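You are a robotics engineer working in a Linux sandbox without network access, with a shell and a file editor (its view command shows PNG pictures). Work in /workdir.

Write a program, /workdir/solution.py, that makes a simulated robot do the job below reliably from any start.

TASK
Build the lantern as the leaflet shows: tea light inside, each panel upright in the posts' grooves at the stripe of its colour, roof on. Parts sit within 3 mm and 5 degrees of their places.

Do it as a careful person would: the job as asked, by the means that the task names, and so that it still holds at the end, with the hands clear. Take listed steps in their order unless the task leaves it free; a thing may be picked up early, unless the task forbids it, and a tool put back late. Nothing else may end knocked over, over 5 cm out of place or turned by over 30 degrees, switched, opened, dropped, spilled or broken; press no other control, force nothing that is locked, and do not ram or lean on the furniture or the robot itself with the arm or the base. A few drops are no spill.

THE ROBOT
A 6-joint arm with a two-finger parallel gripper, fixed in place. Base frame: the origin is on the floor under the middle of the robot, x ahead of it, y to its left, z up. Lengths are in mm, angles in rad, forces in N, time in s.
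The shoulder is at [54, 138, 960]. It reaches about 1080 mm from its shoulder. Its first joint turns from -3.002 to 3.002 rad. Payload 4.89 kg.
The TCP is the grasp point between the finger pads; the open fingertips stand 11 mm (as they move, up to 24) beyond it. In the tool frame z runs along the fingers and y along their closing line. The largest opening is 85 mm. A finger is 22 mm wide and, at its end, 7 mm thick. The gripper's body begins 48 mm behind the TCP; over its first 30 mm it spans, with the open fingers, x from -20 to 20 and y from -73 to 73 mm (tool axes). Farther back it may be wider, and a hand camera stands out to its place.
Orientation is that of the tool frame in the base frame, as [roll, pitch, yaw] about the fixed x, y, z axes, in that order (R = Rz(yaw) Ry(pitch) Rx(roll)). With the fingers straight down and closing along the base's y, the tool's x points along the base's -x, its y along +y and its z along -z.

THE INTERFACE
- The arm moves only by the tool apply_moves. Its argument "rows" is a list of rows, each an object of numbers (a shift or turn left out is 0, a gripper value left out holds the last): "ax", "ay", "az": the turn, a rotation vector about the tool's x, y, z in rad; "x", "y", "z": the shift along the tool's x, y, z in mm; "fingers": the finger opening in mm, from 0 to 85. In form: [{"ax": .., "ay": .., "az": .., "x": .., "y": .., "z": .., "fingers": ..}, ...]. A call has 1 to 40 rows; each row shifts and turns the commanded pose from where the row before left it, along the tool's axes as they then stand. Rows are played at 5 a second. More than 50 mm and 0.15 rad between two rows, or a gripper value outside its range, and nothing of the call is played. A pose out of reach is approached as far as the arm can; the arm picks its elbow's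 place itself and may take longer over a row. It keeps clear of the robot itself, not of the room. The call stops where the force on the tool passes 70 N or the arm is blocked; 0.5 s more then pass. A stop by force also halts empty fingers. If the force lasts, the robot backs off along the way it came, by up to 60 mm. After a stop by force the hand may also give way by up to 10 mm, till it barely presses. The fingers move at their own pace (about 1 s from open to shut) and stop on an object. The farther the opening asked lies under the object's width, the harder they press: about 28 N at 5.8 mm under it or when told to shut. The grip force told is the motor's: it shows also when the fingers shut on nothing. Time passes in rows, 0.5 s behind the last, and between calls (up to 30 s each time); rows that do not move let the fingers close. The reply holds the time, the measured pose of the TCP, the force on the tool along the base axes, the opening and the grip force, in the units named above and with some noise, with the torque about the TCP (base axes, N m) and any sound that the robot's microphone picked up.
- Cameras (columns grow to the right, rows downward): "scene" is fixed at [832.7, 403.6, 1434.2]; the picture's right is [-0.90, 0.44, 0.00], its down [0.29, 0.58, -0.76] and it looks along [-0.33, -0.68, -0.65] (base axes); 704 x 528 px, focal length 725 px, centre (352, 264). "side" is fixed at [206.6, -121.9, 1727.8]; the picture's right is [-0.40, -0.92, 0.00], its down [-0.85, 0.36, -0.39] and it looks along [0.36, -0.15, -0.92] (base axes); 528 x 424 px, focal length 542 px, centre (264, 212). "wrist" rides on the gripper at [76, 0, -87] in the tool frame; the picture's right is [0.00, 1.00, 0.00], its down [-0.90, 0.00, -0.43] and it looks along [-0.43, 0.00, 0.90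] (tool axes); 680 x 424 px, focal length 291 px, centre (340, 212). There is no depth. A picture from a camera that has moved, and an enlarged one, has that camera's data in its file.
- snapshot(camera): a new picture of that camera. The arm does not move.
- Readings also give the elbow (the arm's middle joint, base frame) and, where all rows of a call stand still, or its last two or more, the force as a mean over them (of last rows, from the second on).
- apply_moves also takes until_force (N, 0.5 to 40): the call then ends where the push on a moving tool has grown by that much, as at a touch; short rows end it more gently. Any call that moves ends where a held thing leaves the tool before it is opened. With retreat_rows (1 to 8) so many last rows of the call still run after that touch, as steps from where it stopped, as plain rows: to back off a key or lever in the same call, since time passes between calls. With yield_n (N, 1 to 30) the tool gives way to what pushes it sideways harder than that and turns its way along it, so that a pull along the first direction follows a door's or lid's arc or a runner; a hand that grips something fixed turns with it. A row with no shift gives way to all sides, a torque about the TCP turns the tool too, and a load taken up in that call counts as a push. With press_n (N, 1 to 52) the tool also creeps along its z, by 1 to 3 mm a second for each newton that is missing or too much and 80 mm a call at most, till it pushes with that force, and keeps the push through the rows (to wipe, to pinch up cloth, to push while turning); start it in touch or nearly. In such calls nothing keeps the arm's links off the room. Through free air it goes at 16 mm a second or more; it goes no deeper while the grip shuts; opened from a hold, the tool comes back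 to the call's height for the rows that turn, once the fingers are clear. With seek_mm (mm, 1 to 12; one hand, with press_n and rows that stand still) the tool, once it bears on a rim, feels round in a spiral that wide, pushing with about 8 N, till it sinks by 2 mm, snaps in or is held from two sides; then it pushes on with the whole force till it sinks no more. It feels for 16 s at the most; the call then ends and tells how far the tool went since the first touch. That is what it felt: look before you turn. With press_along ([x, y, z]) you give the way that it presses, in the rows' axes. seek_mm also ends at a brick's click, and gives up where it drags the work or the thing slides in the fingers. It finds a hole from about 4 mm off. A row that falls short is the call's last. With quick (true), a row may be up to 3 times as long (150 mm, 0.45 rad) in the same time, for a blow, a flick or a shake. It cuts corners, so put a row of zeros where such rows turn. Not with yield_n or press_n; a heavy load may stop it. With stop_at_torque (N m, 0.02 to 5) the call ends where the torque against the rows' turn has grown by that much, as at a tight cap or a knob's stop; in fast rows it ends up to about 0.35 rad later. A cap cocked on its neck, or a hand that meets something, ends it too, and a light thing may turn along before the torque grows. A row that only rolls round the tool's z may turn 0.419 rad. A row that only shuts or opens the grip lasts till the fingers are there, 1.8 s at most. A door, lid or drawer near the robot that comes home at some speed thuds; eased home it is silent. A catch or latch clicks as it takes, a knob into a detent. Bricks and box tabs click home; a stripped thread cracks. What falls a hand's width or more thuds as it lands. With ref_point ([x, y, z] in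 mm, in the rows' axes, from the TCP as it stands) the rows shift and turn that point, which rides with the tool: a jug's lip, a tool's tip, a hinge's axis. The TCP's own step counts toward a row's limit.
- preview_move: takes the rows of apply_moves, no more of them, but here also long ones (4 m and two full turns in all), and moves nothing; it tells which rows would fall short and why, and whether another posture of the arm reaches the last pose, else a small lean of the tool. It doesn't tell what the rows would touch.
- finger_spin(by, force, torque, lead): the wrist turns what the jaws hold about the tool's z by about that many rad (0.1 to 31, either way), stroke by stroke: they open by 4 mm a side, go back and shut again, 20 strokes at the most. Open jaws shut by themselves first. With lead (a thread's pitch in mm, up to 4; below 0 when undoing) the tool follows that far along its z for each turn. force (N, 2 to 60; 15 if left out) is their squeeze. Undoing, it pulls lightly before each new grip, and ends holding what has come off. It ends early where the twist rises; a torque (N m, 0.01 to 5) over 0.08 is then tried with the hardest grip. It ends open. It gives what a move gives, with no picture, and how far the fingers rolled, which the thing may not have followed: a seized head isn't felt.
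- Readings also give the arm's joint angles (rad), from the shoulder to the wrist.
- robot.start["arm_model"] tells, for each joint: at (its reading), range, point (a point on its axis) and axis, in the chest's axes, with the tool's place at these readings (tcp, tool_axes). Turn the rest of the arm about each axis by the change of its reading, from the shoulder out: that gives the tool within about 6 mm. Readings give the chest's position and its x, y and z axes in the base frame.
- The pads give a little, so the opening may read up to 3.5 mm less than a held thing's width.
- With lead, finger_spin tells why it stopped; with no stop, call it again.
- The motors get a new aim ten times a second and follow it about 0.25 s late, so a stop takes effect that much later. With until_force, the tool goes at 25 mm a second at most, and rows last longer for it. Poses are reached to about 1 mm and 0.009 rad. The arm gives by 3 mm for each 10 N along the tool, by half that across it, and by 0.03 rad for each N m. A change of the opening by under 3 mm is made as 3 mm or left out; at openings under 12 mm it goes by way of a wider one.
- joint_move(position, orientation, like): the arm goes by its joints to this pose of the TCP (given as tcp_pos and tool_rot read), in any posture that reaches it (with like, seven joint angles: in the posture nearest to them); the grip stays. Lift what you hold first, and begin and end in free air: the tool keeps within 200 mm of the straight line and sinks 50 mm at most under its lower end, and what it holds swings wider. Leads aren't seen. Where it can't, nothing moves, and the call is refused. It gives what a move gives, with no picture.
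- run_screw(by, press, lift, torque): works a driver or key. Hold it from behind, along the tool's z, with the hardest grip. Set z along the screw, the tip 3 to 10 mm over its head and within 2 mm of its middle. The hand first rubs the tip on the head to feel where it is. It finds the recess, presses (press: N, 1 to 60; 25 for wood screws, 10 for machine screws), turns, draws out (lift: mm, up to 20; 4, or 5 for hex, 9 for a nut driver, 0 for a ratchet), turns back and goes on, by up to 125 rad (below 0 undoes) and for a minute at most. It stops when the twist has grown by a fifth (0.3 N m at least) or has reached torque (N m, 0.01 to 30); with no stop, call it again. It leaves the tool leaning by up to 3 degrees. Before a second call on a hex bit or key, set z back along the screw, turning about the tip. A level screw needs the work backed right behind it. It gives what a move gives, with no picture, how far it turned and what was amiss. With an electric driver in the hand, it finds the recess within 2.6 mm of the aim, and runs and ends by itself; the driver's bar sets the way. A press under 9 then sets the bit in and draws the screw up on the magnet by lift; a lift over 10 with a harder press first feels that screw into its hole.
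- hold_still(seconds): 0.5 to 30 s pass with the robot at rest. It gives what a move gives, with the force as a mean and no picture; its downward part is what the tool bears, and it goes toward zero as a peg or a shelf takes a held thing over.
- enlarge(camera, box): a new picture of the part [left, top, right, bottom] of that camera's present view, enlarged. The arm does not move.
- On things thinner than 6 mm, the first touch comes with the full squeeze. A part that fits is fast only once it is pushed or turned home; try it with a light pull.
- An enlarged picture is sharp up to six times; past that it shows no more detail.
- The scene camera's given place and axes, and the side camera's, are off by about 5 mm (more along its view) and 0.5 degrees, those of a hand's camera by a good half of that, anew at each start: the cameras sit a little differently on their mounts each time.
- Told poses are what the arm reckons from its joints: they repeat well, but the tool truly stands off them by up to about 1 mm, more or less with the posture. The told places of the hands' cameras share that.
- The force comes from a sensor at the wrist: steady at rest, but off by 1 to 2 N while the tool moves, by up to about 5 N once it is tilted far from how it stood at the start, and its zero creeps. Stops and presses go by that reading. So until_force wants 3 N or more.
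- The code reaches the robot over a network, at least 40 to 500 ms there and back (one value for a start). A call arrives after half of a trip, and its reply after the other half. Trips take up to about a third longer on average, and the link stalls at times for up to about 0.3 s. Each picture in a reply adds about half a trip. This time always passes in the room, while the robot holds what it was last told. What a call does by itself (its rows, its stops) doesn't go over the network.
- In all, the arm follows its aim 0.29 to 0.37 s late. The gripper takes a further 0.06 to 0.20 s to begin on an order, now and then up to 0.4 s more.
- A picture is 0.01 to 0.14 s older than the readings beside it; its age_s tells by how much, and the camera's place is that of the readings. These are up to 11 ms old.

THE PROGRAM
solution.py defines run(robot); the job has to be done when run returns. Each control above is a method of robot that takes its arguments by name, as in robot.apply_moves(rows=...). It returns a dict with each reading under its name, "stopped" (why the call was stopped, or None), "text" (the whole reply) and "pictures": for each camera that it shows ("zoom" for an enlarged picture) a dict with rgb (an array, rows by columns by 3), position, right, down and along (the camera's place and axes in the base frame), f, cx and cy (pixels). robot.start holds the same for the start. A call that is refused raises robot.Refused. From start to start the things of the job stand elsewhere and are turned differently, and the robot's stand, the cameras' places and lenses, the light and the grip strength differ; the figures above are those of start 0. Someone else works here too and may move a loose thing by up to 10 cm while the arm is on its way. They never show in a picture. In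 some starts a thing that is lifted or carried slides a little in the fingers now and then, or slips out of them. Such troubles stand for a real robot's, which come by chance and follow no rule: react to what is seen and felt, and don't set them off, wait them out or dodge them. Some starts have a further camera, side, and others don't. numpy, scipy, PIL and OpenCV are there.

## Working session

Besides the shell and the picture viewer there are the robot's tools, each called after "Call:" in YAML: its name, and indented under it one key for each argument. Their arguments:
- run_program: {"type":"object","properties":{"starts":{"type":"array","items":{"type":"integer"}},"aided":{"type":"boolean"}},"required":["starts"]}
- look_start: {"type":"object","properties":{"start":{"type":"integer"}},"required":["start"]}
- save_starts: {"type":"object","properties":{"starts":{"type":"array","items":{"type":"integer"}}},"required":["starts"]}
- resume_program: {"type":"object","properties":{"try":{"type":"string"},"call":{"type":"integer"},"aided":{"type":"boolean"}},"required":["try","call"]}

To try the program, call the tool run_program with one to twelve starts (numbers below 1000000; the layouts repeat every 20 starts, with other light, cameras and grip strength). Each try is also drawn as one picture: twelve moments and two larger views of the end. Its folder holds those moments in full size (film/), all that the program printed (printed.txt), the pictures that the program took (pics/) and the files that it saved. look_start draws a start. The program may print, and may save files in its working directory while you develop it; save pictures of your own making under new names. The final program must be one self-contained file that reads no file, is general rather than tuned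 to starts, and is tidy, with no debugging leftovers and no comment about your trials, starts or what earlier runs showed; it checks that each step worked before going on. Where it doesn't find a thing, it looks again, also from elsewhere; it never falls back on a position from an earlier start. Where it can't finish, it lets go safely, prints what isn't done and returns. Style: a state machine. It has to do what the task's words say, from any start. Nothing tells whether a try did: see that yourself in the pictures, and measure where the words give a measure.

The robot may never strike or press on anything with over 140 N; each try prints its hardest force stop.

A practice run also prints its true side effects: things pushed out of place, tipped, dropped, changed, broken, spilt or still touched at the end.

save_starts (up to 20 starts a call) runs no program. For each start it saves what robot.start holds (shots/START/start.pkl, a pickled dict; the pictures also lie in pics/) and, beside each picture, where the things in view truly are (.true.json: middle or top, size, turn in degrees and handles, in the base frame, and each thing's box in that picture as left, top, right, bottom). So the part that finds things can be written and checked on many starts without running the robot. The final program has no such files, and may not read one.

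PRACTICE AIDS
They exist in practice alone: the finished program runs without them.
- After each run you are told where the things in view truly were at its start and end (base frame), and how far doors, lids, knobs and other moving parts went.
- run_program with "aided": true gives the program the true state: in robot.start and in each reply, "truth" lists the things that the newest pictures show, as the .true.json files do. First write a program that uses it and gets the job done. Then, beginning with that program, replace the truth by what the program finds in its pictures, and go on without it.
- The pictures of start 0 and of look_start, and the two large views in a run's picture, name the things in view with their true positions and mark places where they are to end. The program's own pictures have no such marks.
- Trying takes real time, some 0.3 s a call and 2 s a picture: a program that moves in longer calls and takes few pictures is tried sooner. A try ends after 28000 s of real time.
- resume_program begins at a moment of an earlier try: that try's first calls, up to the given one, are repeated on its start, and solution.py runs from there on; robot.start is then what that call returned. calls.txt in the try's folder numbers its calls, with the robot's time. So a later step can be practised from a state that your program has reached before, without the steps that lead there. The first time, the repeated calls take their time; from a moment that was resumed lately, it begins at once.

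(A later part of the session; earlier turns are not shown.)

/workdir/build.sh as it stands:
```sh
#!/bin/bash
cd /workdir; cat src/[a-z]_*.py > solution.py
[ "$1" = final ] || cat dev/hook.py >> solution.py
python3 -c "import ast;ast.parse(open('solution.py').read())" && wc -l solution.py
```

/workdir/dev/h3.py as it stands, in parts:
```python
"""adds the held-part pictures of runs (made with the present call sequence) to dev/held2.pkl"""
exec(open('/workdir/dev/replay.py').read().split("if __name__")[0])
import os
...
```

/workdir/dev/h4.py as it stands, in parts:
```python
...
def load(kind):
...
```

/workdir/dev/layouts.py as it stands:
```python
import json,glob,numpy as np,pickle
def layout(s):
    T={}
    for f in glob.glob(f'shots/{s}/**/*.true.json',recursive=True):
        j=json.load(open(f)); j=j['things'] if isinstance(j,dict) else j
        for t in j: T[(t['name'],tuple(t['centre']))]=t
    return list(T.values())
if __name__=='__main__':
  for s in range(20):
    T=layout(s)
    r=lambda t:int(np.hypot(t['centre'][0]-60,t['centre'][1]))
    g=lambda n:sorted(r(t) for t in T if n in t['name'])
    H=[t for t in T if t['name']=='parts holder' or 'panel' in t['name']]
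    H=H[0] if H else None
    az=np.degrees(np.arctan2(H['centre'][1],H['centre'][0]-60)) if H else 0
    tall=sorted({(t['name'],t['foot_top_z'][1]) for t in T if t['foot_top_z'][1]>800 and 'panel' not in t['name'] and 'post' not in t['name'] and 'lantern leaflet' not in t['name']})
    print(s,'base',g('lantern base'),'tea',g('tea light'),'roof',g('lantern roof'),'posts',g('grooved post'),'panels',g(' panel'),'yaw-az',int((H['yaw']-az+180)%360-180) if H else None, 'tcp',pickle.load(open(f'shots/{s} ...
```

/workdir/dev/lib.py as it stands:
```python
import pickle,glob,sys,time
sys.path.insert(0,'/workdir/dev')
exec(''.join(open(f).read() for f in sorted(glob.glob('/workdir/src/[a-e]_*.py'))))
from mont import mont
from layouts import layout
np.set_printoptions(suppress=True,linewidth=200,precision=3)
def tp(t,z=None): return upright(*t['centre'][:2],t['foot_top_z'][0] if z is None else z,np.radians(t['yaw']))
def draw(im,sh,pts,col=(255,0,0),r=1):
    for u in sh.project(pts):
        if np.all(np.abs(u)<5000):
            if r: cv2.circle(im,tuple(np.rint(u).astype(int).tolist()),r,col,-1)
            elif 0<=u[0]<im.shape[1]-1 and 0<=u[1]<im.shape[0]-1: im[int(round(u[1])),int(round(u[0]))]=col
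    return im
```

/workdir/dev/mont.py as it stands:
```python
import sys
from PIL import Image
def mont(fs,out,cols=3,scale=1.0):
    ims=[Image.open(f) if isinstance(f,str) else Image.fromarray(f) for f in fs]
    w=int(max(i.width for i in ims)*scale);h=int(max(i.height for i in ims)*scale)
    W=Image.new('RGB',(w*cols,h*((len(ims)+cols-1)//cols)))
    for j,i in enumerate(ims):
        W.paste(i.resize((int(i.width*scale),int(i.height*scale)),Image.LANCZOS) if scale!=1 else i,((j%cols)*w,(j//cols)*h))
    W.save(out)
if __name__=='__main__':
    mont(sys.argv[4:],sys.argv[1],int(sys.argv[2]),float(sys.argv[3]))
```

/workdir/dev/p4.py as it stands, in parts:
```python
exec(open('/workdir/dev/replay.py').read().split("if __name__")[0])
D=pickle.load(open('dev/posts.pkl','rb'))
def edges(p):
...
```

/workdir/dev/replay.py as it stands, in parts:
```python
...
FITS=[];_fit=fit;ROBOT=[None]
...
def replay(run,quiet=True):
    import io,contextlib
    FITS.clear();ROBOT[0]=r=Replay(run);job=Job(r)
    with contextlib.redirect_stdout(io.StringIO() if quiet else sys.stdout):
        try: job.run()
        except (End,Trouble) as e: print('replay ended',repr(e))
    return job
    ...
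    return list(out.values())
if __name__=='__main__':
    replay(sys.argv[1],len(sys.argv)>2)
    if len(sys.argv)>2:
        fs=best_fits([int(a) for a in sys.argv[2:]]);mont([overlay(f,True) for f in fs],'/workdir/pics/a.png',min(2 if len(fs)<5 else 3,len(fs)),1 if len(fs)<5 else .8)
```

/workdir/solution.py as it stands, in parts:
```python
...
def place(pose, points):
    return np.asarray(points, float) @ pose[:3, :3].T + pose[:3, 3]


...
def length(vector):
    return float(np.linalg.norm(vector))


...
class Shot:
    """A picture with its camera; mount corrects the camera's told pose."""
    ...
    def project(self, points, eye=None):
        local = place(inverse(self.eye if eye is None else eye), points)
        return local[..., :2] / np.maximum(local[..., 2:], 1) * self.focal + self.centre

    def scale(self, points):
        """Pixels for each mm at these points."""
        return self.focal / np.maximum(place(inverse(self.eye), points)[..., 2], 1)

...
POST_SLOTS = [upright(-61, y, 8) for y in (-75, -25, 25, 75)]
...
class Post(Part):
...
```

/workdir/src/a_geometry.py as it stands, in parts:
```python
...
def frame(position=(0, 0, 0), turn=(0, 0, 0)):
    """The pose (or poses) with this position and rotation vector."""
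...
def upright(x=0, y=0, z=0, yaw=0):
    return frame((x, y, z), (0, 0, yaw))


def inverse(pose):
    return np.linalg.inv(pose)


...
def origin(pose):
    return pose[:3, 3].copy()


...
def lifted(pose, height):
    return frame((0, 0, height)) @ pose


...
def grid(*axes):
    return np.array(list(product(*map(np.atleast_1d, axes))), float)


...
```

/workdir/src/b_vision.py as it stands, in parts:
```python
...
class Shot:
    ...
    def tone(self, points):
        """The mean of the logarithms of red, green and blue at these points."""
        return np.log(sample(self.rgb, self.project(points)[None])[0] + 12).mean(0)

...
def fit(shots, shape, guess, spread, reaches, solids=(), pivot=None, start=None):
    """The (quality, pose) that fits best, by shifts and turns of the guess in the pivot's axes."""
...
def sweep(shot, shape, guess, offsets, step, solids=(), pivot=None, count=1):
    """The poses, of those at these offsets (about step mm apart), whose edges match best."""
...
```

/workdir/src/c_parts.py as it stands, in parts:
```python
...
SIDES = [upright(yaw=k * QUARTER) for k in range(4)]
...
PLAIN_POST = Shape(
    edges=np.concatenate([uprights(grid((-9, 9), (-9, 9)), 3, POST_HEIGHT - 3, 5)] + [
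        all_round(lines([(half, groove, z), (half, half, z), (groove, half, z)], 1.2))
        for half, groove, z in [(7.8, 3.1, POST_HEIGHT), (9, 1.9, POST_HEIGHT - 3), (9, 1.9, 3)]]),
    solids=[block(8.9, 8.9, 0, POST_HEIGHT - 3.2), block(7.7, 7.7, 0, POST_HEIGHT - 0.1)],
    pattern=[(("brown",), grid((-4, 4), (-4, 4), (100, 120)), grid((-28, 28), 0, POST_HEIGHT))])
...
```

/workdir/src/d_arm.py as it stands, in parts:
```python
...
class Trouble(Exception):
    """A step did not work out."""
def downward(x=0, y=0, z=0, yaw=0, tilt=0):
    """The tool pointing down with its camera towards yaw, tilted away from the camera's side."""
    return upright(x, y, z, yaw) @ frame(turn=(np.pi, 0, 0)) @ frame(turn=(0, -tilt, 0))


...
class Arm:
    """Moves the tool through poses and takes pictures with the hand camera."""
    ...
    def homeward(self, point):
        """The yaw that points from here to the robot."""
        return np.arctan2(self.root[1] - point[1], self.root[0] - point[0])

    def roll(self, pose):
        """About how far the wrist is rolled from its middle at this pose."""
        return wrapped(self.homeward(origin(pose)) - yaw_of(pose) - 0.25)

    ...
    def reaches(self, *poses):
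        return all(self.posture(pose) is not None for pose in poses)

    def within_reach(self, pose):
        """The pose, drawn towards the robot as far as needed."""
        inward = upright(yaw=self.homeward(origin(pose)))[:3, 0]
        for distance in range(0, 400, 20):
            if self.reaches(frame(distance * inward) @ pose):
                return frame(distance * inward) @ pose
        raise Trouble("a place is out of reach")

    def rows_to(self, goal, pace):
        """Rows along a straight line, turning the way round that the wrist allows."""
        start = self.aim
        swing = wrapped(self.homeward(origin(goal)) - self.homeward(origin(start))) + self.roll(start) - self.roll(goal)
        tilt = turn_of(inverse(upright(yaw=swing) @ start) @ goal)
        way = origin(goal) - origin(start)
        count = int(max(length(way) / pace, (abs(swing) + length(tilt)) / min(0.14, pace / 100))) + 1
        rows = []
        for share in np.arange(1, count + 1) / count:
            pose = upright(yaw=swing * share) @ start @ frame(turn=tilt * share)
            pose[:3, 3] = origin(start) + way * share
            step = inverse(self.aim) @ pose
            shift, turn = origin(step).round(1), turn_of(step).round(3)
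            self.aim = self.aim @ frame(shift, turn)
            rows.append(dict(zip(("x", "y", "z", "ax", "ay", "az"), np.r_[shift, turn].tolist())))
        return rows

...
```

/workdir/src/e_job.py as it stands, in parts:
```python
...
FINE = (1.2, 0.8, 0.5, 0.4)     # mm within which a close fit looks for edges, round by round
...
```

```bash
cd /workdir; python3 - <<'E'
import re
p='src/d_arm.py';s=open(p).read()
old=s[s.index('    def within_reach'):s.index('    def rows_to')]
new='''    def within_reach(self, pose, below):
        """The pose, leant to or from the robot as far as needed, about the point this far below it."""
        pivot = upright(*origin(lifted(pose, -below)), self.homeward(origin(pose)))
        for lean in sorted(np.arange(-10, 16) * 0.04, key=abs):
            leant = pivot @ frame(turn=(0, lean, 0)) @ inverse(pivot) @ pose
            if self.reaches(leant):
                return leant
        raise Trouble("a place is out of reach")

'''
open(p,'w').write(s.replace(old,new))
E
cat > dev/r1.py <<'E'
exec(open('/workdir/dev/lib.py').read())
class R: pass
for s in range(20):
    r=R();r.start=pickle.load(open(f'shots/{s}/start.pkl','rb'));arm=Arm(r)
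    out=[]
    for z in (735+28,735+55,735+119,735+180,735+224,735+280,735+310,735+365):
        ok=[rr for rr in range(100,1100,10) if arm.reaches(downward(arm.root[0]+rr*np.cos(-.5),arm.root[1]+rr*np.sin(-.5),z,np.pi-.5))]
        out.append((z-735,ok[0],ok[-1]))
    print(s,arm.root.round(),out)
    if s>3: break
E
python3 dev/r1.py
```

```text
0 [ 60.  -0. 960.] [(28, 260, 910), (55, 250, 900), (119, 150, 900), (180, 140, 880), (224, 140, 870), (280, 140, 850), (310, 140, 840), (365, 140, 810)]
1 [ 60.   0. 960.] [(28, 260, 910), (55, 250, 900), (119, 150, 900), (180, 140, 880), (224, 140, 870), (280, 140, 850), (310, 140, 840), (365, 140, 810)]
2 [ 60.   0. 960.] [(28, 260, 910), (55, 250, 900), (119, 150, 900), (180, 140, 880), (224, 140, 870), (280, 140, 850), (310, 140, 840), (365, 140, 810)]
3 [ 60.  -0. 960.] [(28, 260, 910), (55, 250, 900), (119, 150, 900), (180, 140, 880), (224, 140, 870), (280, 140, 850), (310, 140, 840), (365, 140, 810)]
4 [ 60.   0. 960.] [(28, 260, 910), (55, 250, 900), (119, 150, 900), (180, 140, 880), (224, 140, 870), (280, 140, 850), (310, 140, 840), (365, 140, 810)]
```

```bash
cd /workdir; cat > dev/p5.py <<'E'
"""collects post pictures (holder and seated) of the 016 runs"""
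import pickle,glob,sys
exec(open('/workdir/dev/replay.py').read().split("if __name__")[0])
D=[]
_m=Post.measure
def m(s,arm,guess,solids,rise=0):
    n=len(FITS);q,p=_m(s,arm,guess,solids,rise)
    sh=FITS[n]['shots'][0]
    k=None if s.slot is None else [i for i,x in enumerate(POST_SLOTS) if x is s.slot][0]
    D.append(dict(run=run,n=ROBOT[0].n,guess=guess,want=0 if k is None else [0,2,0,1][k],rise=rise,sh={k:(v.astype(np.float16) if k=='rgb' else v) for k,v in sh.__dict__.items() if k not in('chroma','colours')}))
    return q,p
Post.measure=m
for run in sys.argv[1:]: replay(run)
for d in pickle.load(open('dev/posts.pkl','rb')):
    if 'zoom' not in d: continue
    sh=Shot(d['zoom'],d['mount'],d['wood'])
    k=np.argmin([length(sh.project(place(d['holder']@s,(0,0,126)))-sh.size/2) for s in POST_SLOTS])
    D.append(dict(run=d['run'],n=d['n'],guess=d['holder']@POST_SLOTS[k],want=[0,2,0,1][k],rise=0,sh={k:(v.astype(np.float16) if k=='rgb' else v) for k,v in sh.__dict__.items()}))
pickle.dump(D,open('dev/posts2.pkl','wb'));print(len(D))
E
git init -q 2>/dev/null; git add src dev/*.py build.sh >/dev/null 2>&1; git -c user.name=a -c user.email=a@b commit -qm wip; 
# replay needs the old within_reach
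git stash -q 2>/dev/null; python3 - <<'E'
s=open('/workdir/solution.py').read()
i=s.index('    def within_reach');j=s.index('    def rows_to')
open('/tmp/old_wr.txt','w').write(s[i:j])
E
sed -i 's/^D=\[\]$/D=[]\nexec("class _A:\\n"+open("\/tmp\/old_wr.txt").read());Arm.within_reach=_A.within_reach/' dev/p5.py
python3 dev/p5.py 016_start0 016_start1 016_start3
cat > dev/p6.py <<'E'
exec(open('/workdir/dev/lib.py').read())
D=pickle.load(open('dev/posts2.pkl','rb'));ims=[]
for i,d in enumerate(D):
    sh=Shot.__new__(Shot);sh.__dict__.update(d['sh']);sh.rgb=sh.rgb.astype(np.float32)
    c=sh.project(place(d['guess'],(0,0,118))).astype(int);s=int(19*sh.scale(place(d['guess'],[(0,0,118)]))[0])
    im=cv2.getRectSubPix((255*(sh.rgb/255)**.6).astype(np.uint8),(2*s,2*s),(float(c[0]),float(c[1])));im=cv2.resize(im,(130,130),interpolation=cv2.INTER_AREA);cv2.putText(im,str(i),(0,12),0,.5,(0,255,255),1);ims.append(im)
mont(ims,'pics/a.png',10)
E
python3 dev/p6.py
```

```text
46bash: git: command not found
```

View /workdir/pics/a.png

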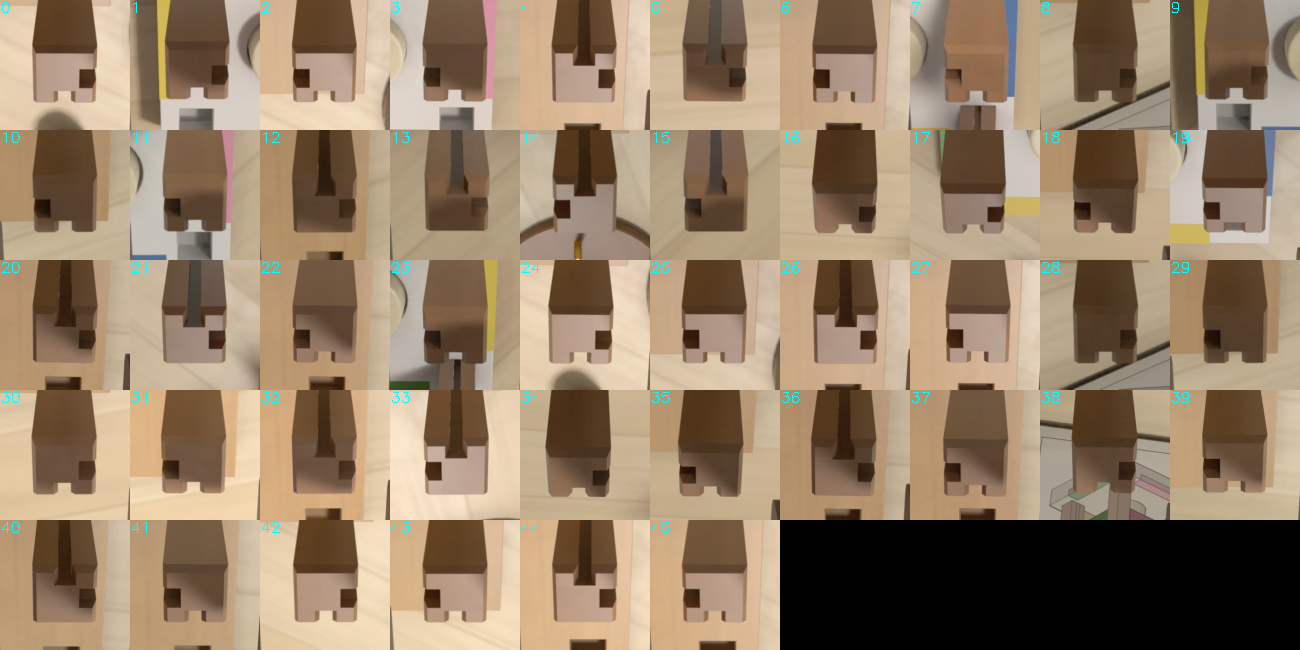

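```bash
cd /workdir; cat > dev/p7.py <<'E'
exec(open('/workdir/dev/lib.py').read())
D=pickle.load(open('dev/posts2.pkl','rb'));res=[]
for i,d in enumerate(D):
    sh=Shot.__new__(Shot);sh.__dict__.update(d['sh']);sh.rgb=sh.rgb.astype(np.float32);guess=d['guess'];rise=d['rise']
    leans = np.linspace(-0.03, 0.03, 9)
    spread = (0.3, 0.3, rise, 0.01, 0.01, 0.02)
    start = sweep(sh, PLAIN_POST, guess, grid(0, 0, 0, leans, leans, 0), 1)[0]
    pose = fit([sh], PLAIN_POST, guess, spread, (1.5, *FINE), start=start)[1]
    A=[];B=[]
    for side in SIDES:
        p=pose@side
        n=sh.tone(place(p,grid((5,5.7,6.4),(-1.5,0,1.5),126)))
        A.append(min(length(n-sh.tone(place(p,pts))) for pts in (grid((2,2.8),(-1.5,0,1.5),126),grid((5,6.4),(-5.5,-4.5,4.5,5.5),126))))
        # bar test: middle against both flanks, on the top and on the face if it shows
        def bar(xs,zs,fl):
            l,m,r=(sh.tone(place(p,grid(xs,np.array([-.6,0,.6])+y,zs))) for y in (-fl,0,fl))
            return min(length(m-l),length(m-r),length(m-(l+r)/2))
        front=place(inverse(p),origin(sh.eye))[0]>30
        B.append(bar(9,np.arange(104,122,2),3.8) if front else bar((5,5.7,6.4,7),126,4.8))
    w=d['want'];f=lambda S:(lambda S:min(S[0]/S[2],S[1]/S[3]))(np.roll(S,-w)+.01)
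    res.append((f(A),f(B),f(np.add(A,B)),f(np.minimum(A,B))))
    if min(res[-1])<3: print(i,np.roll(A,-w).round(2),np.roll(B,-w).round(2))
print(np.sort(res,axis=0)[:6].T.round(1))
E
python3 dev/p7.py
```

```text
5 [0.8  0.25 0.11 0.08] [0.83 0.4  0.1  0.06]
9 [2.52 0.42 0.1  0.18] [2.49 0.57 0.04 0.21]
13 [0.18 0.25 0.14 0.03] [0.32 0.74 0.2  0.03]
22 [2.14 0.46 0.54 0.26] [1.96 0.4  0.05 0.01]
37 [2.21 0.45 0.48 0.21] [2.05 0.38 0.12 0.01]
41 [2.23 0.49 0.39 0.19] [2.   0.46 0.03 0.01]
[[1.2 1.8 2.1 2.3 2.5 3. ]
 [1.6 2.7 5.6 5.9 6.4 6.6]
 [1.5 2.5 3.2 3.7 4.4 4.6]
 [1.2 2.3 3.4 6.  6.4 6.9]]
```

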